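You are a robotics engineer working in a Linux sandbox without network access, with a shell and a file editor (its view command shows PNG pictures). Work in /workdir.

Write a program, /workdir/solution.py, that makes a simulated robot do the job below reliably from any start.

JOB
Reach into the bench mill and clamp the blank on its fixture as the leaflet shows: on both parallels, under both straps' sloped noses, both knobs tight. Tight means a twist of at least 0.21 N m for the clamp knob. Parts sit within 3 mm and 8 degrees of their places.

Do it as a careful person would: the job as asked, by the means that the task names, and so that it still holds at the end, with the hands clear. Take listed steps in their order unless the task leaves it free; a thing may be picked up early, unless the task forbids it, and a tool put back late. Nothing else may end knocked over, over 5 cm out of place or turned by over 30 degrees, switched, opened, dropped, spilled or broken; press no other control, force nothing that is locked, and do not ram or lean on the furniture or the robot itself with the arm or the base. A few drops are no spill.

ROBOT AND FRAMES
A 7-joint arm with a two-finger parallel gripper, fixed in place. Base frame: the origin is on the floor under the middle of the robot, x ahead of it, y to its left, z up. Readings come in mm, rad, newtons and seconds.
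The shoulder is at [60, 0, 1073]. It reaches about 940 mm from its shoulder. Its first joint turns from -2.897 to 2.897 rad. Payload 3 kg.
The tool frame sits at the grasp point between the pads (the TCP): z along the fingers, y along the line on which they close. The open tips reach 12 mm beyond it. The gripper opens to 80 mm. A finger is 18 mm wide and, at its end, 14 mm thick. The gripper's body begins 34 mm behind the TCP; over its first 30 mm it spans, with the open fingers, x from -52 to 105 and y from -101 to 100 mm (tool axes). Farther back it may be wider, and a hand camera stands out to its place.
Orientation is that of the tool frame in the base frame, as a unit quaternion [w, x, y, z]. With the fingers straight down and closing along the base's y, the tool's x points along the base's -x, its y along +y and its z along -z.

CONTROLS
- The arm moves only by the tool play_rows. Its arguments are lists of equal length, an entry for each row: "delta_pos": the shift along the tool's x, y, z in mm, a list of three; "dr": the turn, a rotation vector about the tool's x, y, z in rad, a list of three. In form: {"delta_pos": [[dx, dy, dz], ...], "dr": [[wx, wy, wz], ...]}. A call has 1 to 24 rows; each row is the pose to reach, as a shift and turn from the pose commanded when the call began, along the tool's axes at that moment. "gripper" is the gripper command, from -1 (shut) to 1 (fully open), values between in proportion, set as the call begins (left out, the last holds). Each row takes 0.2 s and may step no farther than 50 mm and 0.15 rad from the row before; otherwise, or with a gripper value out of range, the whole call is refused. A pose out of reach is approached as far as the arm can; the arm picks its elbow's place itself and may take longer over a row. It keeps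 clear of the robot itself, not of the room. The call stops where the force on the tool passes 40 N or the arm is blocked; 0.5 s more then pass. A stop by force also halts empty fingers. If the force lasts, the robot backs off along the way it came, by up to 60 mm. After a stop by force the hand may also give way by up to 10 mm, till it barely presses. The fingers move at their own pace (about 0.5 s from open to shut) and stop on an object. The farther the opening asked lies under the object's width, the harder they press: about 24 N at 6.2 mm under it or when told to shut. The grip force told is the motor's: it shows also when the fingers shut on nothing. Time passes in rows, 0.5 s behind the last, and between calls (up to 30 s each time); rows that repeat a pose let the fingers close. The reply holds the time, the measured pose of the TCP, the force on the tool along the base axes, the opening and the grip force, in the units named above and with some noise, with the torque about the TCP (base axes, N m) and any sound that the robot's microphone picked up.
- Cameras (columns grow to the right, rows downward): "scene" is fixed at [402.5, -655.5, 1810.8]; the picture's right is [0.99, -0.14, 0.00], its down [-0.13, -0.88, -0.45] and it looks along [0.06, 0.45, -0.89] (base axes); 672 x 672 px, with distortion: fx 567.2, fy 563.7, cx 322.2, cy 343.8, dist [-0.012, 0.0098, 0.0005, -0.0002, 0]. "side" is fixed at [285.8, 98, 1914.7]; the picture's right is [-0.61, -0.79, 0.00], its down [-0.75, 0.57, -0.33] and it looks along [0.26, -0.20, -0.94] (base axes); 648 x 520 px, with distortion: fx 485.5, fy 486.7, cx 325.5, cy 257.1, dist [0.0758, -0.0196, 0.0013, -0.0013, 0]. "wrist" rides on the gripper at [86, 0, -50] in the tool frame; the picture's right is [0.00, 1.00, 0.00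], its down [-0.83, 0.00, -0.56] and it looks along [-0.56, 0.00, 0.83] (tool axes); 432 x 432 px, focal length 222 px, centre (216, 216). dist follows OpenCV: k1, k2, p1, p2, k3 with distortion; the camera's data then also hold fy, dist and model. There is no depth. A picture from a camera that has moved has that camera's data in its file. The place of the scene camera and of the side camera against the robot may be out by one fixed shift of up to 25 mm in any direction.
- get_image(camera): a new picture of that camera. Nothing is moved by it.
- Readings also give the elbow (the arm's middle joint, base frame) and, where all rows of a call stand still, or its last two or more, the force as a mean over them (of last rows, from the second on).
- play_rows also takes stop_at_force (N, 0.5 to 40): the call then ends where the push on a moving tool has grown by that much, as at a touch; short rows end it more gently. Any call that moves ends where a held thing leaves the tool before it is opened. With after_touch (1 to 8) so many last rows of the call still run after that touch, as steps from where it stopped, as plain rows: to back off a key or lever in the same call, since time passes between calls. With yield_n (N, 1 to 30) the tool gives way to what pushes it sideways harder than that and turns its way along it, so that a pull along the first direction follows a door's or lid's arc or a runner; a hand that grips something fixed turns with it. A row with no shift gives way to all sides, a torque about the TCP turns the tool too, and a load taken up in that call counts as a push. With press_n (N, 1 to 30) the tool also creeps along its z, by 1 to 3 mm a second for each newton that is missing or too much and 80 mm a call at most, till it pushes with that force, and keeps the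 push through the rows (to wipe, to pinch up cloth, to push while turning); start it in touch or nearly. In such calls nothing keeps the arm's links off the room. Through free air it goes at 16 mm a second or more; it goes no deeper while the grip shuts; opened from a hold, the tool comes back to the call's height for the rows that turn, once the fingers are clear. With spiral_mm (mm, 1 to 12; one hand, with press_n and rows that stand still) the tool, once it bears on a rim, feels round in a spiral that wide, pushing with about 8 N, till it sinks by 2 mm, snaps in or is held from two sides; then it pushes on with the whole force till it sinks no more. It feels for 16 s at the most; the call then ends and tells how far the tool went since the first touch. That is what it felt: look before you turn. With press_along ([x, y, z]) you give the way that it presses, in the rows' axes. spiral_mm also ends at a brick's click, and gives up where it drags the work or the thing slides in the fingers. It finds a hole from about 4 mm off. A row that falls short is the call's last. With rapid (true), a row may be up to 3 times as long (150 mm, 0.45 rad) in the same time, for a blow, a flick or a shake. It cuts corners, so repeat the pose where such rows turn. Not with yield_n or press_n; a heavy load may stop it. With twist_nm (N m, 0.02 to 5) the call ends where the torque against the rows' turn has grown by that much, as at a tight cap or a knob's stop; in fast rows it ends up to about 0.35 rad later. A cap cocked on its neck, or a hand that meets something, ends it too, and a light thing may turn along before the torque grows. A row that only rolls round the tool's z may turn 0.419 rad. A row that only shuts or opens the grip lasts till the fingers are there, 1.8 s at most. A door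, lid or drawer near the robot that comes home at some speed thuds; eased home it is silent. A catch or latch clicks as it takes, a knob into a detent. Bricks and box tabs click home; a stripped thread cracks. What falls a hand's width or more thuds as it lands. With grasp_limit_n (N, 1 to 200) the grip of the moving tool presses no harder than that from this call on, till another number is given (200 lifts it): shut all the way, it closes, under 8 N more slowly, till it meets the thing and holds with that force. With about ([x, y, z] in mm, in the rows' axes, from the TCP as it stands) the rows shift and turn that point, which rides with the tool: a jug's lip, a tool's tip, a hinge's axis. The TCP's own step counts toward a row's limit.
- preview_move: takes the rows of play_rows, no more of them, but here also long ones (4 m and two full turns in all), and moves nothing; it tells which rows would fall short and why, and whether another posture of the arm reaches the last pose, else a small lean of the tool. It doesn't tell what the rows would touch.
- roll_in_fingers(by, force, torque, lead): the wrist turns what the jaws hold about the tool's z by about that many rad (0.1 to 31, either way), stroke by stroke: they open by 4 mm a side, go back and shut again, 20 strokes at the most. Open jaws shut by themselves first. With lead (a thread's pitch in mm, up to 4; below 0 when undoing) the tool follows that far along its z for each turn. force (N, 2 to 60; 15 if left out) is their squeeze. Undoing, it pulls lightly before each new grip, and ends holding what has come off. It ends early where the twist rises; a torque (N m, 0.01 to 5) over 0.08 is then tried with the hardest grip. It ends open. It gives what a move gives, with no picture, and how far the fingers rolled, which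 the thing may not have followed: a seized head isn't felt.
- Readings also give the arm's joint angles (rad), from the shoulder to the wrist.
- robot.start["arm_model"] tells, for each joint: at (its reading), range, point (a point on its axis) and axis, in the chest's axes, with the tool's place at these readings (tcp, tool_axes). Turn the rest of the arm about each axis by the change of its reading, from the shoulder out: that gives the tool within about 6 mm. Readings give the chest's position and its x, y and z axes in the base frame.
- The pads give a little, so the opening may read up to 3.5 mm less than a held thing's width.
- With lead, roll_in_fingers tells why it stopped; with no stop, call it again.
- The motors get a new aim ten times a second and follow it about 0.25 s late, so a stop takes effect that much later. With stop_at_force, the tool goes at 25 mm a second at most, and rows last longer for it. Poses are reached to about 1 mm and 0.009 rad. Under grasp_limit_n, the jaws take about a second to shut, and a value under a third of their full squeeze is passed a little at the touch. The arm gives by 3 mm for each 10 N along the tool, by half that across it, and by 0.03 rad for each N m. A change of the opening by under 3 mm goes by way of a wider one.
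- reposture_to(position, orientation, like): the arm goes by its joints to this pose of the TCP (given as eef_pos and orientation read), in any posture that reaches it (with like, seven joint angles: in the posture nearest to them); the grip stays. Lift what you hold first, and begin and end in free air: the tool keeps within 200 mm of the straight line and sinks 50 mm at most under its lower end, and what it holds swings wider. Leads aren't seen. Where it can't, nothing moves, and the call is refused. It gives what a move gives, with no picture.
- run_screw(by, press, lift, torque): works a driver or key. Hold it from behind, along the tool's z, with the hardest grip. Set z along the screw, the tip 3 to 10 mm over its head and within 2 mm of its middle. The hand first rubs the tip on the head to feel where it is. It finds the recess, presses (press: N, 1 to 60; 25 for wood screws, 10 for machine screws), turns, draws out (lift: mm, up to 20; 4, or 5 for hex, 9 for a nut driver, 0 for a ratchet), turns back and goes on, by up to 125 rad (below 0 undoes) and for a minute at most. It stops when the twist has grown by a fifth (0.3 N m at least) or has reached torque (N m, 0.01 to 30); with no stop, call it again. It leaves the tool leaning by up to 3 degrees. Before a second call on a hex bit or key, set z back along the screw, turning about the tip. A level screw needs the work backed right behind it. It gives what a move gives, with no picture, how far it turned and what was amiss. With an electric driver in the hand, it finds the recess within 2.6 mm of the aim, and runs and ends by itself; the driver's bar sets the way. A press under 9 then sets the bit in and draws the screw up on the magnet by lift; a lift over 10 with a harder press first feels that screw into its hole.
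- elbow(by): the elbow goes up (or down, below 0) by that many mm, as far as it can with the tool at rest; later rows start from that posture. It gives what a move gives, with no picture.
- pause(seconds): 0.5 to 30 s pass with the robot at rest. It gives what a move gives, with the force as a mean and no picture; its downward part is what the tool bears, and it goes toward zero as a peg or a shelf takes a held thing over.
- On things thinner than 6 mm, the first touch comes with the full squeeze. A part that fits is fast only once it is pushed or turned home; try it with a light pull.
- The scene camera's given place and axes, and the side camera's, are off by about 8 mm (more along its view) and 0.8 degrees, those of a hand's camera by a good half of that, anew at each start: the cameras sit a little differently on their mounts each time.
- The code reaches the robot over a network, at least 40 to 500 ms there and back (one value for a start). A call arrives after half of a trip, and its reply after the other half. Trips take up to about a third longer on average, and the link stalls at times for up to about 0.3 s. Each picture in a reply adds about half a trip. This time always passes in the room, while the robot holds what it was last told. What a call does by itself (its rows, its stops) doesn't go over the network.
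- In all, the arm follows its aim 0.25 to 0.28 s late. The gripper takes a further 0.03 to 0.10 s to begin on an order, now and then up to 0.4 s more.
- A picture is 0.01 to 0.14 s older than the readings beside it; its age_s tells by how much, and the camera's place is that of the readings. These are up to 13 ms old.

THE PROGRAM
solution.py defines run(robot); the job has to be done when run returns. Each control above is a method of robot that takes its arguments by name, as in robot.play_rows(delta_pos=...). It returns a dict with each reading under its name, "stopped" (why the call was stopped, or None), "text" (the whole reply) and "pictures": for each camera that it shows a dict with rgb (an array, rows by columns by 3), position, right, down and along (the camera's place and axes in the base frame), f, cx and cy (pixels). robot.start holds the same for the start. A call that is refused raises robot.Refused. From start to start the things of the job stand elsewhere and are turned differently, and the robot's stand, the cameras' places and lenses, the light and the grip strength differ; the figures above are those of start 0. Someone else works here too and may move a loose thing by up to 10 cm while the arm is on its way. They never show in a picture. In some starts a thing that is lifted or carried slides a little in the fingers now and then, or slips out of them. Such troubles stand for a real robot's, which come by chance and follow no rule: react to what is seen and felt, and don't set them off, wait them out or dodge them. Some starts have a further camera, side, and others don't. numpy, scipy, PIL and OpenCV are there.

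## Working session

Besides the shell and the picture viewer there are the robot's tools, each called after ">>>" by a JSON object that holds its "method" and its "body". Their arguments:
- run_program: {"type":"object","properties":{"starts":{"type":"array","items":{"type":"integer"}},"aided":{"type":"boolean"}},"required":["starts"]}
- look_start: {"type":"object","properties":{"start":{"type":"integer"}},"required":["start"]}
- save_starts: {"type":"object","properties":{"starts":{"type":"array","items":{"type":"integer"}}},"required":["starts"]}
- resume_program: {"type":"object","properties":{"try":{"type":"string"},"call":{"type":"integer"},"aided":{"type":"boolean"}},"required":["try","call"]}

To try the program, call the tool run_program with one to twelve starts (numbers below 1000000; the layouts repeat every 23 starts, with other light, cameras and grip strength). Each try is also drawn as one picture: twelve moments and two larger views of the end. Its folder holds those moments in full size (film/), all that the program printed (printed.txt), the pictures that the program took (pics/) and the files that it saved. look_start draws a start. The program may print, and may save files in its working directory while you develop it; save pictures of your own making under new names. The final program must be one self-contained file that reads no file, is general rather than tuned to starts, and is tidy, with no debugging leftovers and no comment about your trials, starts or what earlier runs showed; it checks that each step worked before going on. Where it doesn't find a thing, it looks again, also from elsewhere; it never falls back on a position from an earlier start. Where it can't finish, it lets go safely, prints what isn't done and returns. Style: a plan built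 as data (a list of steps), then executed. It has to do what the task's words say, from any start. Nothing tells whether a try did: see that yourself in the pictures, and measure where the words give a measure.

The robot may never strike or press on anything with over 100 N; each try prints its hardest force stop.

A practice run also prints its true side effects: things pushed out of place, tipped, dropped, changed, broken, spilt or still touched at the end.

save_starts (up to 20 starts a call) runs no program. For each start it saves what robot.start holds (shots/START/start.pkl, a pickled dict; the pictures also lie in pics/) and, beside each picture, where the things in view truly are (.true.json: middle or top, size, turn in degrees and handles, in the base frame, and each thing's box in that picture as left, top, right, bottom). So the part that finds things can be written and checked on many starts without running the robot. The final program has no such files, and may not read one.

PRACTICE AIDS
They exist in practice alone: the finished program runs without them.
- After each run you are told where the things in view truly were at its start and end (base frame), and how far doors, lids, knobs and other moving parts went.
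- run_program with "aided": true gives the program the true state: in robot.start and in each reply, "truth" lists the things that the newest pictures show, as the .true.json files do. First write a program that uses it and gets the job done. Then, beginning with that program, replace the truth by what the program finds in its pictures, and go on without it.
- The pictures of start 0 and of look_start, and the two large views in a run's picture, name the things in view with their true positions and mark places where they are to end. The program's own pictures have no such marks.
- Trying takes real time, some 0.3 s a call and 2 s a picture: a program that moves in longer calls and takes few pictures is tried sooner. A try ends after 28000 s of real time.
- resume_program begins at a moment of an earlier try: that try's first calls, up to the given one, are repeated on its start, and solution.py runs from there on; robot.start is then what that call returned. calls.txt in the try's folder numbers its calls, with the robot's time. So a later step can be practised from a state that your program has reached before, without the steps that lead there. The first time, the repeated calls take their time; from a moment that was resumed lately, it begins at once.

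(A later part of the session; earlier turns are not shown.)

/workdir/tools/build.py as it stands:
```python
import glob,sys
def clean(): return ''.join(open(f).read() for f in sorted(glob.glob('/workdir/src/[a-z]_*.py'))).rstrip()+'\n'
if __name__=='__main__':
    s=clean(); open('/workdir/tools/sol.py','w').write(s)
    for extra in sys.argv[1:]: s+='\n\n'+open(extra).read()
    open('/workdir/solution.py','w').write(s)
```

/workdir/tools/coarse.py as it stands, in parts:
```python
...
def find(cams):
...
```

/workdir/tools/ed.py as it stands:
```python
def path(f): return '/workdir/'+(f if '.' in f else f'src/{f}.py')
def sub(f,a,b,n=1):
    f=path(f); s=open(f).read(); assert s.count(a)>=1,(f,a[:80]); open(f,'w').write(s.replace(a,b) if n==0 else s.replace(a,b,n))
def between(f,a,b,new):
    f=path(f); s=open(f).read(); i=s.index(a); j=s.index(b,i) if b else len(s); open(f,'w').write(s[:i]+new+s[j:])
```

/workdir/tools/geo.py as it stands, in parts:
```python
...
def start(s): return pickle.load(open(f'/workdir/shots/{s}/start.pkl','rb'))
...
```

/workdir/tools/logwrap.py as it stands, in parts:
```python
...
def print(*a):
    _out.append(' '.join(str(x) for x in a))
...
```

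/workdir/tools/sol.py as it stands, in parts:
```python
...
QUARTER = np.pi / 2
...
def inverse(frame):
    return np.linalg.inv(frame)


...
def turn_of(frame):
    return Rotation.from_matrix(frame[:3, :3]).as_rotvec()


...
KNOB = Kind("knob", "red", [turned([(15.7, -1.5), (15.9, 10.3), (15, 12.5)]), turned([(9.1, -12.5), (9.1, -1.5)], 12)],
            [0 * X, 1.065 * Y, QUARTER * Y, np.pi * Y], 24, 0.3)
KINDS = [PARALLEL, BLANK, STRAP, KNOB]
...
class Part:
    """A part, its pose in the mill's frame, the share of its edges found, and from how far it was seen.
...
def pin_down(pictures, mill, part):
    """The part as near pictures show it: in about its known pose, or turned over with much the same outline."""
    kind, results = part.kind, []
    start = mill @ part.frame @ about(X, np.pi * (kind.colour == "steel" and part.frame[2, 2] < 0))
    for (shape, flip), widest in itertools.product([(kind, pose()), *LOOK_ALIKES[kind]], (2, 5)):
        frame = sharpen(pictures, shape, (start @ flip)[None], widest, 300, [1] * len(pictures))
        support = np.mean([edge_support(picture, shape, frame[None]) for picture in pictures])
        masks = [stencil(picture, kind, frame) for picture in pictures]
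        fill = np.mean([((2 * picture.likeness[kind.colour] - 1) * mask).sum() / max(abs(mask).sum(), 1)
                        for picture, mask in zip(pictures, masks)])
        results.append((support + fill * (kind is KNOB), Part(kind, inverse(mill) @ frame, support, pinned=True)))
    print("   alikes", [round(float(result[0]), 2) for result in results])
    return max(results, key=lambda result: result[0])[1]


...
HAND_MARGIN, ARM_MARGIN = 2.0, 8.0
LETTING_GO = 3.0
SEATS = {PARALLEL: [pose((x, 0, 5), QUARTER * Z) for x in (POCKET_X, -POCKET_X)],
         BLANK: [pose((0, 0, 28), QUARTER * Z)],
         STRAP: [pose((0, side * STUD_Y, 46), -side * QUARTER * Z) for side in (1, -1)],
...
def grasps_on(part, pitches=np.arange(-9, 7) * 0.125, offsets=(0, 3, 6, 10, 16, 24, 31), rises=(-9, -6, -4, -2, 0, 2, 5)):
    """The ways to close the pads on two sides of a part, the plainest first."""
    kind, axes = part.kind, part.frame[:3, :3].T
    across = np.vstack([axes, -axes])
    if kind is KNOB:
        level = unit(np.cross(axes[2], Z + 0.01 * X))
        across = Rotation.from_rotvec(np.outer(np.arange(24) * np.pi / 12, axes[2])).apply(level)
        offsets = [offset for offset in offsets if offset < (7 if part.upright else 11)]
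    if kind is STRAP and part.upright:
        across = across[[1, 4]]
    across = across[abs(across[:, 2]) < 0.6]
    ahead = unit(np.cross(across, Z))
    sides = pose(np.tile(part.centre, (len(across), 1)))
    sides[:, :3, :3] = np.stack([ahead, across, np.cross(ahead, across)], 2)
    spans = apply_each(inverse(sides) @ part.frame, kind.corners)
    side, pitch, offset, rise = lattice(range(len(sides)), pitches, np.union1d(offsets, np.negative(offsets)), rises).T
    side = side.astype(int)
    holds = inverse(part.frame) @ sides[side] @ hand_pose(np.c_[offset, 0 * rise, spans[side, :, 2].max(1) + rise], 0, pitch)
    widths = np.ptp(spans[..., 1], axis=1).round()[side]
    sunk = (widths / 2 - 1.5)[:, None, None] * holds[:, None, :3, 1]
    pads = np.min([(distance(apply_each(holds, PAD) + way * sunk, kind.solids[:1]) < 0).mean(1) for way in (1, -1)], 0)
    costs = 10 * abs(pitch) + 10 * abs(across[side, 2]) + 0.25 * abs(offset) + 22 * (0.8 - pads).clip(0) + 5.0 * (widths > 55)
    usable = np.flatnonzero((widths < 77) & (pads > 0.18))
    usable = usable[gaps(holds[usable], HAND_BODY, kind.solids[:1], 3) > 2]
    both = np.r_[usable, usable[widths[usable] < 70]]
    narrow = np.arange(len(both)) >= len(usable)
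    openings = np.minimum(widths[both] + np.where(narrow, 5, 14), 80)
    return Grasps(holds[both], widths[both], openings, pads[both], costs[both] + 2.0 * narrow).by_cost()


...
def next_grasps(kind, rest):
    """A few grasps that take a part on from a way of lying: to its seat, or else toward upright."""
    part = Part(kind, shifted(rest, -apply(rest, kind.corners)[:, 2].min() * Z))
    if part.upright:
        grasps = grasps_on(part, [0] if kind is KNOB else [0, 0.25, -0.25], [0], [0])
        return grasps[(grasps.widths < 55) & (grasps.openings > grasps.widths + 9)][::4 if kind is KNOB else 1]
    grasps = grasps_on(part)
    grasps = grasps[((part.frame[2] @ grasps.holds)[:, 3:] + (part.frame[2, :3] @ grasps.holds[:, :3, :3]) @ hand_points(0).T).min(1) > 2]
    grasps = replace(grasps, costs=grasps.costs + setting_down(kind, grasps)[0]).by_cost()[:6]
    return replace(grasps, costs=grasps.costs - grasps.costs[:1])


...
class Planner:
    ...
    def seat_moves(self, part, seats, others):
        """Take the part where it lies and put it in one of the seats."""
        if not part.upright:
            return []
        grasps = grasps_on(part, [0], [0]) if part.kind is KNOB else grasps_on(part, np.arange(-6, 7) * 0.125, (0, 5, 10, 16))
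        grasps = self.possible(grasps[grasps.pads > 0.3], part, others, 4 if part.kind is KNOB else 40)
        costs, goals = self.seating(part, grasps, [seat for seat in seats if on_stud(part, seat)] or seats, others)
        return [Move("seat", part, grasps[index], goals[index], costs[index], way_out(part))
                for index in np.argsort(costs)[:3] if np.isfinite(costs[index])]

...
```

View /workdir/view/a.png

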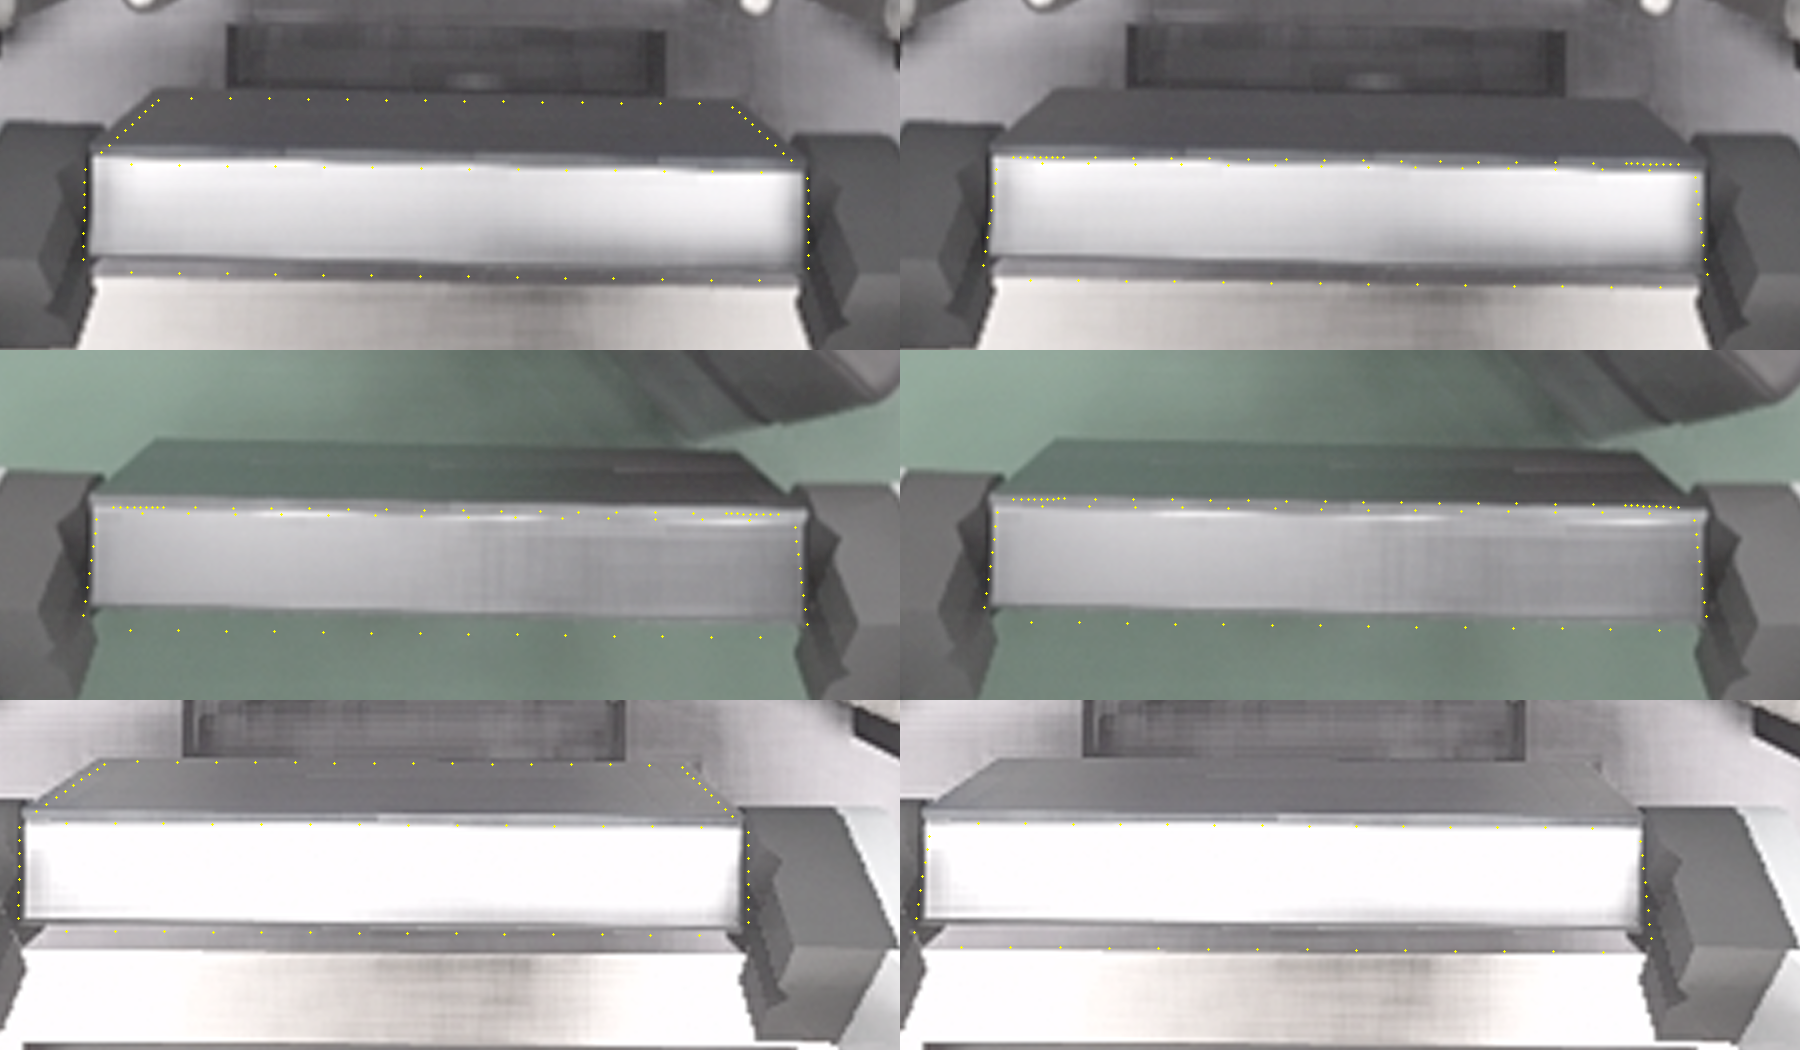

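```bash
cd /workdir; python3 - <<'E'
import glob,re,numpy as np
out=[]
for f in sorted(glob.glob('runs/01[6-9]_*/out.txt')+glob.glob('runs/02*/out.txt')):
    L=open(f).read().split('\n')
    for i,l in enumerate(L):
        if 'alikes' in l:
            a=eval(l.split('alikes')[1])
            if len(a)==8:
                out.append((round(max(a[:2])-max(a[2:]),2),max(a[:2]),int(np.argmax(a[2:]))//2,f.split('/')[1],'rough' if 'rough' in L[i-1] or 'rough' in L[i-2] else ''))
print(len(out)); 
for o in sorted(out)[:22]: print(o)
print(np.percentile([o[0] for o in out],[10,50,90]),np.percentile([o[1] for o in out],[0,10,50,90]))
E
grep -v '^   #' runs/021_start78/out.txt | grep -B6 -A12 'NOT SEATED' | cut -c1-150
```

```text
71
(-0.02, 0.65, 1, '021_start78', 'rough')
(0.01, 0.75, 1, '018_start51', 'rough')
(0.03, 0.67, 1, '018_start58', 'rough')
(0.04, 0.69, 0, '019_start58', 'rough')
(0.04, 0.76, 0, '021_start74', 'rough')
(0.05, 0.66, 1, '021_start78', 'rough')
(0.05, 0.7, 0, '021_start81', 'rough')
(0.05, 0.7, 1, '020_start72', 'rough')
(0.06, 0.7, 1, '021_start84', 'rough')
(0.06, 0.71, 0, '020_start67', 'rough')
(0.06, 0.71, 1, '020_start65', 'rough')
(0.07, 0.71, 0, '021_start76', 'rough')
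(0.07, 0.73, 0, '020_start73', '')
(0.07, 0.73, 1, '020_start64', 'rough')
(0.07, 0.74, 1, '019_start49', '')
(0.08, 0.66, 1, '021_start79', 'rough')
(0.08, 0.7, 0, '018_start55', 'rough')
(0.08, 0.7, 1, '020_start67', 'rough')
(0.08, 0.73, 0, '018_start50', 'rough')
(0.08, 0.73, 1, '020_start61', 'rough')
(0.09, 0.67, 2, '021_start80', '')
(0.09, 0.7, 0, '018_start58', 'rough')
[0.05 0.1  0.15] [0.65 0.69 0.72 0.76]
   refined [ 0.1  0.1 -0. ] [ 0.   0.  -0.4] 0.78
   gripped 23.6 39.1
   brought 23.6 [-0.7 -0.  -0.3] [-0.   0.2 -0. ] 0.71
   lowered [-0.7 -0.1 -0.4] [ 0.   0.  -0.1] [0.6, -0.2, -1.0]
   alikes [0.65, 0.65, 0.62, 0.6, 0.62, 0.67, 0.56, 0.57]
   seen [-1.  -0.  -1.4] [  -0.9 -167.5    3.1] 0.67
   NOT SEATED [  0.  -63.   44.6] [ 121.  -122.3   15.5]
carry strap [  0. -63.  45.] [   0. -360.  -92.] 218 w 24.0 t 455.6
   refined [ 0. -0.  0.] [-0.  0. -0.] 0.67
   gripped 23.8 38.8
   brought 23.8 [-0.1 -0.  -0.5] [ 0.  -0.8  0. ] 0.35
   lowered [ 1.4 -0.4 -2.7] [ 0.2 -0.1  0.1] [0.5, 0.5, 1.1]
seat strap [   1. -361.  -93.] [  0. -62.  46.] 12 w 24.0 t 489.2
   refined [ 0.3  0.1 -0. ] [ 0. -0. -0.] 0.92
   gripped 23.6 39.3
   brought 23.6 [ 0.4  0.  -2.2] [-0.  -2.3 -0. ] 0.57
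   lowered [-0.1 -0.3  0.3] [-0.  -0.1 -0.1] [-0.6, -0.1, 0.9]
   alikes [0.7, 0.7, 0.56, 0.57, 0.58, 0.6, 0.56, 0.56]
   seen [-0.7 -0.3 -0.1] [ 2.3  0.1 -0.3] 0.7
```

```bash
cd /workdir; cp -r src /tmp/src_bak4; cat > /tmp/e.py <<'E'
from ed import *
sub('d_parts',"[0 * X, 1.065 * Y, QUARTER * Y, np.pi * Y]","[0 * X, QUARTER * Y, 1.065 * Y, np.pi * Y]")
sub('f_plan',"grasps[grasps.pads > 0.3]","grasps[(grasps.pads > 0.3) & (grasps.widths < WIDE)]")
sub('f_plan',"5.0 * (widths > 55)","5.0 * (widths > WIDE)")
sub('f_plan',"(grasps.widths < 55)","(grasps.widths < WIDE)")
sub('f_plan',"LETTING_GO = 3.0\n","LETTING_GO = 3.0\nWIDE = 55.0\n")
sub('e_fallen',"        results.append((support + fill * (kind is KNOB), Part(kind, inverse(mill) @ frame, support, pinned=True)))",
"        score = support + fill * (kind is KNOB) - 0.04 * turn_of(flip).any()\n        results.append((score, Part(kind, inverse(mill) @ frame, support, pinned=True)))")
E
PYTHONPATH=$PYTHONPATH:tools python3 /tmp/e.py; python3 tools/build.py tools/logwrap.py; cd tools; export OMP_NUM_THREADS=1 OPENBLAS_NUM_THREADS=1; timeout 570 python3 t_sim.py "range(23)" | cut -c1-330
```

```text
0: [c24 -99,262>-120,280 h150 p-0.37 r0.0 w26]p7 [d60 0,284>-65,329 h135 p-0.57 r0.0 w0]p6 [d50 -99,421>-124,389 h-0 p0.38 r0.0 w0]b1 s9 [d59 16,-266>-62,-328 h-90 p-0.76 r0.0 w0]s9 [c31 178,-356>80,-400 h-75 p-0.12 r0.0 w46]k7 [c37 115,-280>80,-400 h105 p0.50 r0.0 w46]k7 15s
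1: [c54 -161,118>-160,-280 h-177 p-0.25 r0.0 w80]p9 [d79 -34,267>-87,296 h-105 p0.00 r0.2 w0]p9 b6 s15 [d59 35,-253>-4,-323 h-75 p-0.95 r0.0 w0]s10 k7 [c33 119,-309>80,-360 h-75 p-0.37 r0.0 w46]k7 11s
2: p6 [d58 -50,248>-137,297 h-105 p0.38 r0.0 w0]p6 b1 s14 [d58 13,-259>-30,-327 h-75 p-0.76 r0.0 w0]s9 k7 [c37 -147,-262>-40,-360 h45 p0.25 r0.0 w46]k7 7s
3: p5 [d67 5,247>-85,291 h120 p-0.76 r0.0 w0]p8 b7 s21 [d54 -52,-295>-81,-322 h90 p0.57 r0.0 w0]s9 k7 [c31 -159,-235>-80,-320 h-120 p-0.12 r0.0 w46]k7 9s
4: [c30 125,289>80,360 h-92 p0.13 r0.0 w80]p6 [c40 -163,170>0,320 h170 p-0.25 r0.0 w80]p5 [c33 -113,285>-80,320 h175 p-0.62 r0.0 w62]b1 s8 s21 k7 k7 5s
5: [c13 -168,280>-120,320 h69 p0.00 r0.0 w26]p5 [c32 -57,258>-80,320 h59 p-0.75 r0.0 w80]p5 [d70 -176,111>-176,251 h165 p-0.38 r0.0 w0]b0 s10 s12 k7 [c34 128,-326>40,-400 h-90 p-0.37 r0.0 w46]k7 7s
6: [c16 -175,285>-120,320 h99 p-0.25 r0.0 w26]p5 [c23 2,314>-80,320 h171 p-0.50 r0.0 w26]p6 [c32 -98,435>-120,360 h-160 p-0.75 r0.0 w62]b4 s11 [c56 127,-239>80,-400 h-125 p-0.88 r0.0 w38]s11 k7 k9 5s
7: [c20 -89,270>-80,320 h-128 p0.25 r0.0 w26]p5 [d81 59,251>-125,328 h124 p-0.99 r-0.2 w0]p6 [d53 -15,470>-60,403 h60 p0.57 r0.0 w0]b1 s11 [d137 -175,-103>-196,-261 h-174 p-0.41 r0.4 w0]s14 k7 [c38 59,-260>-40,-320 h90 p0.63 r0.0 w46]k7 11s
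8: [d73 -164,95>-164,275 h180 p-1.14 r0.0 w0]p5 [d144 143,225>88,250 h-92 p0.57 r1.0 w80 SLACK3.1][d140 88,250>72,262 h-94 p0.52 r0.9 w80][d129 72,262>-28,262 h121 p-0.80 r-0.3 w0][d107 -28,262>-68,258 h-105 p0.38 r0.0 w0][d102 -68,258>-88,258 h-105 p0.38 r0.0 w0][d101 -88,258>-107,261 h-105 p0.38 r0.0 w0][c38 -107,261>-160,320 
9: p6 [d64 87,255>-8,329 h120 p-0.76 r0.0 w0]p6 b8 [c39 -4,-330>0,-400 h19 p0.50 r0.0 w38]s8 [d92 -165,38>-173,258 h171 p-0.96 r0.1 w0]s12 k7 k7 8s
10: p6 [c23 -28,266>-80,320 h-126 p0.38 r0.0 w26]p5 b1 s9 s19 k7 k7 3s
11: p6 [d56 73,247>-23,320 h-102 p0.32 r0.6 w0][c14 -23,320>-40,320 h173 p-0.12 r0.0 w26]p6 [d59 23,383>-68,342 h-165 p-0.57 r0.0 w0]b1 s11 [d56 -159,-255>-120,-325 h75 p0.38 r0.0 w0]s9 k7 [c37 103,-266>40,-400 h105 p0.63 r0.0 w46]k7 17s
12: [d59 -60,271>-121,323 h135 p-0.57 r0.0 w0]p6 [d79 2,264>-99,329 h133 p-0.61 r-0.3 w0]p5 [d52 -122,432>-134,373 h45 p0.38 r0.0 w0]b2 [c49 -181,-170>-80,-360 h40 p0.38 r0.0 w38]s9 [d54 -124,-261>-125,-321 h90 p0.38 r0.0 w0]s10 [c29 -47,-265>-80,-320 h90 p0.13 r0.0 w46]k7 [c33 96,-327>80,-400 h105 p0.25 r0.0 w46]k7 18s
13: p13 [c15 -31,401>-40,360 h-18 p0.25 r0.0 w26]p5 b0 s10 s14 k7 [d101 87,-226>-61,-288 h82 p0.77 r-0.1 w0]k7 5s
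14: [c18 -204,251>-160,320 h77 p-0.25 r0.0 w26]p5 [d56 83,249>70,308 h120 p-0.95 r0.0 w0][c15 70,308>40,360 h87 p-0.25 r0.0 w26]p5 [d50 -68,296>-41,326 h45 p-0.38 r0.0 w0]b1 s8 [c37 -77,-255>-80,-320 h112 p0.13 r0.0 w38]s7 [c30 49,-350>40,-400 h75 p0.25 r0.0 w46]k7 [c39 119,-254>40,-400 h-90 p-0.75 r0.0 w46]k7 15s
15: [c35 -132,252>-120,320 h138 p-0.75 r0.0 w80]p5 [d72 87,249>-8,322 h135 p-0.76 r0.0 w0]p6 b1 [d55 -163,-274>-131,-325 h45 p0.38 r0.0 w0]s9 [d57 14,-302>-63,-323 h60 p0.57 r0.0 w0]s9 k7 [c31 -93,-248>-120,-280 h90 p0.38 r0.0 w46]k7 19s
16: [c31 -168,133>-160,320 h-178 p-0.25 r0.0 w80]p5 [d108 -32,221>-88,241 h111 p-0.89 r-0.5 w0][c40 -88,241>-120,280 h-95 p0.38 r0.0 w80][c16 -120,280>-120,320 h60 p-0.25 r-0.0 w26]p6 [c41 -104,409>-160,360 h-62 p-0.50 r0.0 w62]b1 [d55 -153,-272>-125,-326 h105 p0.38 r0.0 w0]s8 [d57 4,-267>-19,-323 h-90 p-0.76 r0.0 w0]s9 k7 [c43 
17: [c24 5,292>0,320 h-49 p0.25 r0.0 w80]p5 [c27 -153,226>-120,280 h-168 p-0.37 r0.0 w26]p5 b0 s9 s20 k7 [c49 126,-420>0,-440 h135 p-0.88 r0.0 w46]k7 8s
18: [c14 -188,278>-120,320 h-68 p-0.12 r0.0 w26]p5 [c33 4,284>-120,320 h-113 p0.25 r0.0 w80]p6 b1 s8 s25 k7 [c39 23,-251>-40,-320 h90 p0.63 r0.0 w46]k8 6s
19: p6 [c27 -47,287>-80,320 h87 p-0.50 r0.0 w80]p6 b0 s11 [d53 -142,-293>-129,-331 h75 p0.38 r0.0 w0]s10 [c34 -178,-212>-120,-320 h-135 p-0.12 r0.0 w46]k7 [c36 179,-310>80,-400 h90 p0.38 r0.0 w46]k7 10s
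20: [c28 -117,284>-120,320 h86 p-0.50 r0.0 w80]p6 [d75 -170,68>-170,288 h165 p-0.95 r0.0 w0]p5 b1 s12 s20 k7 [c37 -96,-232>-120,-280 h90 p0.63 r0.0 w46]k7 7s
21: p8 [c14 -79,325>-80,360 h-5 p0.00 r0.0 w17]p6 [d52 -104,256>-77,332 h-105 p0.38 r0.0 w0]b1 s9 [d53 -149,-290>-123,-320 h75 p0.38 r0.0 w0]s10 [c34 -125,-228>-80,-320 h-90 p-0.25 r0.0 w46]k7 [c37 158,-304>80,-400 h-75 p-0.37 r0.0 w46]k7 10s
22: p22 [d63 -81,290>-130,324 h135 p-0.38 r0.0 w0]p6 b10 s9 [d59 93,-267>93,-367 h-90 p-0.76 r0.0 w0]s10 k11 [c45 226,-272>80,-400 h-120 p-0.75 r0.0 w46]k7 8s
```

```bash
cd /workdir; grep -n roll_in runs/021_start74/calls.txt | tail -2 | cut -c1-260; tail -12 runs/021_start74/calls.txt | cut -c1-120; cp solution.py /tmp/sol_keep.py; cat > solution.py <<'E'
import numpy as np
def run(robot):
    z=[[0,0,0]]
    r=robot.play_rows(delta_pos=z*4,dr=z*4,gripper=-1); r=robot.pause(seconds=1)
    print(r['eef_pos'],r['width'],r['grasp_force'],r['ft_torque'],r['joint angles'][6])
    for sign,n in ((1,12),(-1,26)):
        for i in range(n):
            r=robot.play_rows(delta_pos=z*3,dr=[[0,0,sign*0.012]]*3)
            w,x,y,zz=r['orientation']
            print(sign,i,r['ft_torque'][2],round(np.degrees(2*np.arctan2(y,x)),2),r['stopped'])
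E
```

```text
311:311 880.5 s roll_in_fingers
314:314 903.2 s roll_in_fingers
310 872.0 s play_rows
311 880.5 s roll_in_fingers
312 884.0 s play_rows
313 885.4 s play_rows
314 903.2 s roll_in_fingers
315 904.7 s play_rows
316 906.5 s play_rows
317 907.0 s get_image
318 911.5 s play_rows
319 913.3 s reposture_to
320 913.8 s get_image
321 918.6 s play_rows
```

>>> {"method": "resume_program", "body": {"try": "021_start74", "call": 314}}

```text
start 74: the program ran to its end; ended at 969 s after 40 calls; force stops 0; side effects: fx knob1 is still touched; picture: runs/022_start74/film.png
truly, at the start (base frame, mm): short blank middle [165.0, 392.0, 751.0], turned -43.0 degrees; short parallel middle [51.0, 518.0, 752.0], turned 114.0 degrees; clamp strap middle [522.0, 155.0, 747.0], turned -63.0 degrees; short parallel middle [145.0, 580.0, 752.0], turned -166.0 degrees; clamp strap middle [654.0, 177.0, 747.0], turned 46.0 degrees; clamp knob middle [657.0, 83.0, 752.0], turned 155.0 degrees; clamp knob middle [689.0, 299.0, 752.0], turned 46.0 degrees
truly, at the end (base frame, mm): short blank middle [368.0, 439.0, 868.0], turned -45.0 degrees; short parallel middle [380.0, 450.0, 845.0], turned 135.0 degrees; clamp strap middle [324.0, 481.0, 886.0], turned 134.0 degrees; short parallel middle [356.0, 426.0, 845.0], turned -45.0 degrees; clamp strap middle [411.0, 394.0, 886.0], turned -45.0 degrees; clamp knob middle [324.0, 482.0, 905.0], turned 0.0 degrees; clamp knob middle [412.0, 395.0, 905.0], turned -140.0 degrees
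[411.5, 394.4, 915.3] 31.3 30.8 [0.14, -0.01, -0.03] -0.314
1 0 0.28 251.2 None
1 1 0.21 250.46 None
1 2 0.28 249.8 None
1 3 0.25 249.06 None
1 4 0.25 248.49 None
1 5 0.31 247.83 None
1 6 0.28 247.16 None
1 7 0.32 246.33 None
1 8 0.25 245.66 None
1 9 0.23 245.09 None
1 10 0.2 244.42 None
1 11 0.24 243.5 None
-1 0 -0.12 243.5 None
-1 1 -0.32 244.11 None
-1 2 -0.25 244.84 None
-1 3 -0.3 245.6 None
-1 4 -0.13 246.01 None
-1 5 -0.22 246.74 None
-1 6 -0.2 247.57 None
-1 7 -0.17 248.56 None
-1 8 -0.16 248.9 None
-1 9 -0.16 249.73 None
-1 10 -0.22 250.46 None
-1 11 -0.25 250.88 None
-1 12 -0.03 251.77 None
-1 13 -0.11 252.34 None
-1 14 -0.1 253.33 None
-1 15 -0.15 253.74 None
-1 16 -0.23 254.47 None
-1 17 -0.25 255.46 None
-1 18 -0.14 255.78 None
-1 19 -0.15 256.68 None
-1 20 -0.18 257.09 None
-1 21 -0.14 258.07 None
-1 22 -0.18 258.55 None
-1 23 -0.18 259.45 None
-1 24 -0.14 259.86 None
-1 25 -0.14 260.67 None
```

```bash
cd /workdir; cat > solution.py <<'E'
import numpy as np
def run(robot):
    z=[[0,0,0]]
    def yaw(r):
        T=r['truth']; T=T['things'] if isinstance(T,dict) else T
        return [(t['centre'],t['yaw'],{k:v for k,v in t.items() if k not in('centre','yaw','name','box','size')}) for t in T if 'knob' in t['name'] and t['centre'][0]>380]
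    print(yaw(robot.get_image(camera='wrist')))
    r=robot.play_rows(delta_pos=z*4,dr=z*4,gripper=-1); r=robot.pause(seconds=1)
    print(yaw(robot.get_image(camera='wrist')))
    for i in range(22):
        r=robot.play_rows(delta_pos=z*5,dr=[[0,0,0.03*min(k+1,3)] for k in range(5)])
        w,x,y,zz=r['orientation']
        print(i,r['ft_torque'][2],robot.pause(seconds=1)['ft_torque'][2],round(np.degrees(2*np.arctan2(y,x)),2),r['stopped'],r['width'],yaw(robot.get_image(camera='wrist'))[0][:2],r.get('sound'))
E
```

```text
(no output)
```

>>> {"method": "resume_program", "body": {"try": "021_start74", "call": 314, "aided": true}}

```text
start 74: the program ran to its end; ended at 1012 s after 70 calls; force stops 0; side effects: fx knob1 is still touched; picture: runs/023_start74/film.png
truly, at the start (base frame, mm): short blank middle [165.0, 392.0, 751.0], turned -43.0 degrees; short parallel middle [51.0, 518.0, 752.0], turned 114.0 degrees; clamp strap middle [522.0, 155.0, 747.0], turned -63.0 degrees; short parallel middle [145.0, 580.0, 752.0], turned -166.0 degrees; clamp strap middle [654.0, 177.0, 747.0], turned 46.0 degrees; clamp knob middle [657.0, 83.0, 752.0], turned 155.0 degrees; clamp knob middle [689.0, 299.0, 752.0], turned 46.0 degrees
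truly, at the end (base frame, mm): short blank middle [368.0, 439.0, 868.0], turned -45.0 degrees; clamp strap middle [324.0, 481.0, 886.0], turned 134.0 degrees; short parallel middle [356.0, 426.0, 845.0], turned -45.0 degrees; clamp strap middle [411.0, 394.0, 886.0], turned -45.0 degrees; clamp knob middle [324.0, 482.0, 905.0], turned 0.0 degrees; clamp knob middle [411.0, 395.0, 905.0], turned -178.0 degrees
[([412.0, 395.0, 905.0], -151.0, {'tilt': 0, 'foot_top_z': [893.0, 918.0]})]
[([412.0, 395.0, 905.0], -151.0, {'tilt': 0, 'foot_top_z': [893.0, 918.0]})]
0 0.25 0.19 246.84 None 31.4 ([412.0, 395.0, 905.0], -156.0) None
1 0.26 0.11 241.34 None 31.1 ([412.0, 395.0, 905.0], -156.0) None
2 0.23 0.11 236.31 None 31.1 ([412.0, 395.0, 905.0], -158.0) None
3 0.16 0.04 231.08 None 31.1 ([412.0, 395.0, 905.0], -162.0) None
4 0.33 0.08 226.31 None 31.1 ([412.0, 395.0, 905.0], -165.0) None
5 0.47 0.25 221.11 None 31.1 ([411.0, 395.0, 905.0], -168.0) None
6 0.48 0.2 216.22 None 31.3 ([411.0, 395.0, 905.0], -171.0) None
7 0.35 0.28 210.96 None 31.4 ([411.0, 395.0, 905.0], -172.0) None
8 0.41 0.16 205.65 None 31.1 ([411.0, 395.0, 905.0], -172.0) None
9 0.28 0.15 200.28 None 31.1 ([411.0, 395.0, 905.0], -173.0) None
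10 0.46 0.24 195.74 None 31.1 ([411.0, 395.0, 905.0], -173.0) None
11 0.42 0.24 190.33 None 31.1 ([411.0, 395.0, 905.0], -174.0) None
12 0.35 0.19 185.04 None 31.3 ([411.0, 395.0, 905.0], -174.0) None
13 0.23 0.21 179.66 None 31.1 ([411.0, 395.0, 905.0], -175.0) None
14 0.37 0.15 174.5 None 31.0 ([411.0, 395.0, 905.0], -175.0) None
15 0.46 0.23 169.79 None 31.1 ([411.0, 395.0, 905.0], -176.0) None
16 0.44 0.27 164.37 None 31.2 ([411.0, 395.0, 905.0], -176.0) None
17 0.37 0.23 158.8 None 31.2 ([411.0, 395.0, 905.0], -177.0) None
18 0.12 0.0 153.76 None 31.0 ([411.0, 395.0, 905.0], -177.0) None
19 0.35 0.18 149.15 None 30.9 ([411.0, 395.0, 905.0], -177.0) None
20 0.55 0.22 144.11 None 31.0 ([411.0, 395.0, 905.0], -178.0) None
21 0.32 0.2 138.53 None 31.2 ([411.0, 395.0, 905.0], -178.0) None
```

```bash
cd /workdir; cat > solution.py <<'E'
import numpy as np
def run(robot):
    def yaw(r):
        T=r['truth']; T=T['things'] if isinstance(T,dict) else T
        return [(t['centre'],t['yaw']) for t in T if 'knob' in t['name'] and t['centre'][0]>380]
    print(yaw(robot.get_image(camera='wrist')), robot.start['joint angles'])
    for tq in (0.3,0.3,0.35,0.4,0.45,0.5,0.6):
        r=robot.roll_in_fingers(by=2.5 if tq==0.3 else 1.0,force=20,torque=tq,lead=1.25)
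        t=r['text']; i=t.find('fingers rolled')
        print(tq,r['stopped'],'|',t[i:i+200].replace('\n',' ; '),r['joint angles'][6],r['t'],yaw(robot.get_image(camera='wrist')))
    print(r['text'])
E
```

```text
(no output)
```

>>> {"method": "resume_program", "body": {"try": "021_start74", "call": 313, "aided": true}}

```text
start 74: the program ran to its end; ended at 993 s after 15 calls; force stops 0; side effects: none; picture: runs/024_start74/film.png
truly, at the start (base frame, mm): short blank middle [165.0, 392.0, 751.0], turned -43.0 degrees; short parallel middle [51.0, 518.0, 752.0], turned 114.0 degrees; clamp strap middle [522.0, 155.0, 747.0], turned -63.0 degrees; short parallel middle [145.0, 580.0, 752.0], turned -166.0 degrees; clamp strap middle [654.0, 177.0, 747.0], turned 46.0 degrees; clamp knob middle [657.0, 83.0, 752.0], turned 155.0 degrees; clamp knob middle [689.0, 299.0, 752.0], turned 46.0 degrees
truly, at the end (base frame, mm): short blank middle [368.0, 439.0, 868.0], turned -45.0 degrees; short parallel middle [380.0, 450.0, 845.0], turned 135.0 degrees; clamp strap middle [324.0, 481.0, 886.0], turned 134.0 degrees; short parallel middle [356.0, 426.0, 845.0], turned -45.0 degrees; clamp strap middle [411.0, 394.0, 886.0], turned -45.0 degrees; clamp knob middle [324.0, 482.0, 905.0], turned 0.0 degrees; clamp knob middle [412.0, 395.0, 905.0], turned -165.0 degrees
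[([412.0, 395.0, 906.0], 9.0)] [0.204, 0.215, 0.635, 2.288, -0.194, 0.693, -2.059]
0.3 None | fingers rolled: 2.496 ; strokes: 2 0.379 898.0 [([412.0, 395.0, 905.0], -134.0)]
0.3 the twist at the wrist rose to the torque asked for | fingers rolled: 0.017 ; strokes: 2 ; stopped: the twist at the wrist rose to the torque asked for 0.62 911.5 [([412.0, 395.0, 905.0], -153.0)]
0.35 the twist at the wrist rose to the torque asked for | fingers rolled: 0.017 ; strokes: 2 ; stopped: the twist at the wrist rose to the torque asked for 0.771 924.6 [([412.0, 395.0, 905.0], -160.0)]
0.4 the twist at the wrist rose to the torque asked for | fingers rolled: 0.017 ; strokes: 2 ; stopped: the twist at the wrist rose to the torque asked for 0.838 937.8 [([412.0, 395.0, 905.0], -162.0)]
0.45 None | fingers rolled: 0.995 ; strokes: 3 0.813 967.2 [([412.0, 395.0, 905.0], -163.0)]
0.5 None | fingers rolled: 0.995 ; strokes: 2 0.74 983.4 [([412.0, 395.0, 905.0], -164.0)]
0.6 None | fingers rolled: 0.995 ; strokes: 1 1.724 992.1 [([412.0, 395.0, 905.0], -165.0)]
t: 992.1
eef_pos: [411.7, 394.5, 914.5]
orientation: [0.002, 0.403, 0.915, -0.001]
wrist_force: [0.1, 0.2, -0.3]
mean force: [-0.1, -0.31, 0.05]
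ft_torque: [0.01, -0.05, 0.01]
width: 48.1
grasp_force: 0.1
joint angles: [0.623, 0.18, 0.22, 2.292, -0.068, 0.677, 1.724]
elbow: [159.0, 92.0, 1370.1]
chest position: [0.1, -0.0, 1073.1]
chest axes: [[1.0, 0.0, 0.0], [0.0, 1.0, 0.0], [0.0, 0.0, 1.0]]
fingers rolled: 0.995
strokes: 1
```

```bash
cd /workdir; cp /tmp/sol_keep.py solution.py; python3 - <<'E'
import glob,re,numpy as np
out=[]
for f in sorted(glob.glob('runs/01[6-9]_*/out.txt')+glob.glob('runs/02[01]*/out.txt')):
    t=open(f).read()
    g=[float(b) for a,b in re.findall(r'gripped (\S+) (\S+)',t) if 30<float(a)<32.5]
    s=re.findall(r"rose to the torque asked for \['fingers rolled: (\S+)', 'strokes: (\d+)",t)
    if g: out.append((round(np.median(g)),f.split('/')[1][-2:],len(s)))
print(sorted(out))
E
```

```text
[(21, '50', 1), (21, '53', 2), (23, '59', 2), (23, '80', 2), (24, '49', 0), (24, '49', 2), (24, '57', 2), (24, '72', 2), (25, '77', 2), (25, '81', 2), (25, '85', 2), (26, '61', 2), (26, '69', 2), (27, '66', 2), (27, '76', 2), (27, '83', 2), (29, '54', 2), (29, '73', 2), (29, '82', 2), (30, '65', 2), (31, '74', 2), (32, '55', 2), (32, '68', 2), (34, '51', 2), (36, '42', 0), (36, '52', 2), (37, '56', 2), (37, '62', 2), (37, '75', 2), (38, '60', 2), (38, '84', 2), (39, '48', 2), (39, '58', 0), (39, '78', 2), (40, '33', 0), (40, '58', 2), (40, '67', 2), (41, '44', 0), (41, '79', 2), (42, '46', 2), (44, '64', 2), (44, '71', 2), (45, '36', 0)]
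```

```bash
cd /workdir; grep -n roll_in runs/018_start53/calls.txt | tail -3; grep -A3 'rose to' runs/018_start53/out.txt | cut -c1-150; grep -c . runs/018_start53/calls.txt; grep -B3 -A12 'seat knob' runs/018_start50/out.txt | cut -c1-150 | tail -30;  grep -n roll_in runs/021_start80/calls.txt | tail -2
```

```text
259:259 772.1 s roll_in_fingers
260:260 832.3 s roll_in_fingers
261:261 853.1 s roll_in_fingers
   #219 roll_in_fingers the twist at the wrist rose to the torque asked for ['fingers rolled: 0.663', 'strokes: 2']
   rolled [-0.4 62.2 72.2] [158.1 -85.5   0.5] 48.3 [0.3, 0.1, 0.1] [-0.01, -0.01, 0.02]
   alikes [1.71, 1.72, 1.02, 1.02]
   seen [-0.  -0.  -0.3] [ 0.5 -1.1  0.5] 0.74
--
   #261 roll_in_fingers the twist at the wrist rose to the torque asked for ['fingers rolled: 0.192', 'strokes: 2']
   rolled [ -0.4 -62.1  71.5] [ 102.7 -147.7   -0.7] 48.3 [-0.7, -0.4, -0.2] [-0.03, -0.03, -0.02]
   alikes [1.74, 1.73, 1.04, 1.04]
   seen [-0.2 -0.  -0.2] [-0.  -0.9 -0.3] 0.74
269
   alikes [0.72, 0.73, 0.65, 0.65, 0.61, 0.62, 0.56, 0.59]
   seen [ 0.9 -0.1 -0.1] [-0.2  0.2 -0.4] 0.73
done: both straps on their studs, noses on the blank
seat knob [-135. -286.  -87.] [ 0. 62. 65.] 7 w 32.0 t 496.5
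   refined [0.6 0.7 0. ] [ 0.  -0.  -7.1] 0.87
   gripped 31.7 21.4
   brought 31.7 [ 0.  0. -0.] [ 0.1 -0.1  0. ] 0.68
   lowered [-0.   0.2  7.4] [ 0.2  0.1 -0.4] [-0.1, 0.3, 0.3]
   #256 roll_in_fingers  ['fingers rolled: 19.722', 'strokes: 7']
   rolled [-0.4 61.7 78.7] [160.  82.  -0.] 48.4 [-1.0, 0.0, -0.7] [-0.01, 0.03, -0.01]
   #257 roll_in_fingers the twist at the wrist rose to the torque asked for ['fingers rolled: 14.853', 'strokes: 7']
   rolled [-0.3 62.2 75.2] [ -37.2 -176.     0.5] 48.8 [-0.7, 0.4, 0.1] [0.01, -0.01, -0.01]
   alikes [1.74, 1.73, 1.03, 1.07]
   seen [0.4 0.3 0.1] [ 0.3 -1.8 -0.3] 0.74
seat knob [ -18. -447.  -87.] [  0. -62.  65.] 7 w 32.0 t 672.5
   refined [-0.3 -0.6 -0. ] [ 0.   0.  -3.7] 0.78
   gripped 31.2 20.9
   brought 31.3 [ 0.  -0.   0.5] [-0. -0. -0.] 0.77
   lowered [-0.1 -0.2  7.3] [ 0.2 -0.3 -0.1] [1.6, -2.5, -2.9]
   #280 roll_in_fingers the grip shut on nothing ['heard: thud', 'fingers rolled: 4.887', 'strokes: 2']
   rolled [ -3.9 -60.6  77.2] [  68.8 -166.3   -0.6] 0.0 [0.5, 0.4, -0.6] [0.01, 0.01, 0.03]
   alikes [-0.66, -0.56, -0.33, -0.17]
   seen [ 1.9 12.5  6.3] [145.7   9.2  22.2] 0.45
   NOT SEATED [ -7.6 -51.8  71.3] [136.4  66.8  38.4]
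stopped: a knob is not to be found; not done: both knobs tight
322:322 792.6 s roll_in_fingers
325:325 812.5 s roll_in_fingers
```

```bash
cd /workdir; cat > solution.py <<'E'
import numpy as np
def run(robot):
    z=[[0,0,0]]; p=np.array(robot.start['eef_pos'])
    def yaw():
        T=robot.get_image(camera='wrist')['truth']; T=T['things'] if isinstance(T,dict) else T
        return min([t for t in T if 'knob' in t['name']],key=lambda t:np.linalg.norm(p-t['centre']))['yaw']
    print(yaw(), robot.start['joint angles'])
    for tq in (0.35,0.4,0.4):
        r=robot.roll_in_fingers(by=0.7,force=60,torque=tq,lead=1.25)
        t=r['text']; i=t.find('fingers rolled')
        print(tq,'|',t[i:i+200].replace('\n',' ; '),r['joint angles'][6],r['t'],yaw())
    r=robot.play_rows(delta_pos=z*4,dr=z*4,gripper=-1); r=robot.pause(seconds=1); print(r['grasp_force'])
    for k in range(9):
        ts=[robot.play_rows(delta_pos=z*2,dr=[[0,0,-0.008],[0,0,-0.016]])['ft_torque'][2] for i in range(5)]
        print(ts,round(np.mean(ts),2),yaw())
E
```

```text
(no output)
```

>>> {"method": "resume_program", "body": {"try": "018_start53", "call": 261, "aided": true}}

```text
start 53: the simulator could not run this start; take another
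```

>>> {"method": "resume_program", "body": {"try": "021_start80", "call": 325, "aided": true}}

```text
start 80: the program ran to its end; ended at 893 s after 63 calls; force stops 0; side effects: fx knob1 is still touched; picture: runs/026_start80/film.png
truly, at the start (base frame, mm): short blank middle [938.0, -42.0, 751.0], turned -81.0 degrees; short parallel middle [850.0, 4.0, 752.0], turned 6.0 degrees; clamp strap middle [358.0, -365.0, 747.0], turned -61.0 degrees; short parallel middle [877.0, -174.0, 752.0], turned -52.0 degrees; clamp strap middle [305.0, -557.0, 747.0], turned -171.0 degrees; clamp knob middle [423.0, -474.0, 752.0], turned -18.0 degrees
truly, at the end (base frame, mm): short blank middle [650.0, -297.0, 868.0], turned -135.0 degrees; short parallel middle [662.0, -310.0, 845.0], turned 45.0 degrees; clamp strap middle [607.0, -341.0, 886.0], turned -135.0 degrees; short parallel middle [638.0, -286.0, 845.0], turned -135.0 degrees; clamp strap middle [694.0, -254.0, 886.0], turned 45.0 degrees; clamp knob middle [694.0, -253.0, 905.0], turned -131.0 degrees; clamp knob middle [607.0, -341.0, 905.0], turned 139.0 degrees
112.0 [-0.497, 0.473, -0.066, 1.84, 0.037, 0.829, -0.906]
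0.35 | fingers rolled: 0.017 ; strokes: 2 ; stopped: the twist at the wrist rose to the torque asked for -0.874 817.3 110.0
0.4 | fingers rolled: 0.017 ; strokes: 2 ; stopped: the twist at the wrist rose to the torque asked for -0.663 830.2 105.0
0.4 | fingers rolled: 0.017 ; strokes: 2 ; stopped: the twist at the wrist rose to the torque asked for -0.599 842.6 101.0
22.9
[-0.36, -0.43, -0.3, -0.31, -0.25] -0.33 104.0
[-0.45, -0.27, -0.34, -0.36, -0.19] -0.32 107.0
[-0.23, -0.33, -0.34, -0.24, -0.24] -0.28 111.0
[-0.28, -0.23, -0.27, -0.22, -0.16] -0.23 116.0
[-0.17, -0.19, -0.17, -0.23, -0.17] -0.19 120.0
[-0.22, -0.21, -0.15, -0.12, -0.23] -0.19 125.0
[-0.17, -0.08, -0.14, -0.04, -0.15] -0.12 129.0
[-0.13, -0.15, -0.1, -0.13, -0.11] -0.12 134.0
[-0.06, -0.12, -0.11, -0.08, -0.08] -0.09 139.0
```

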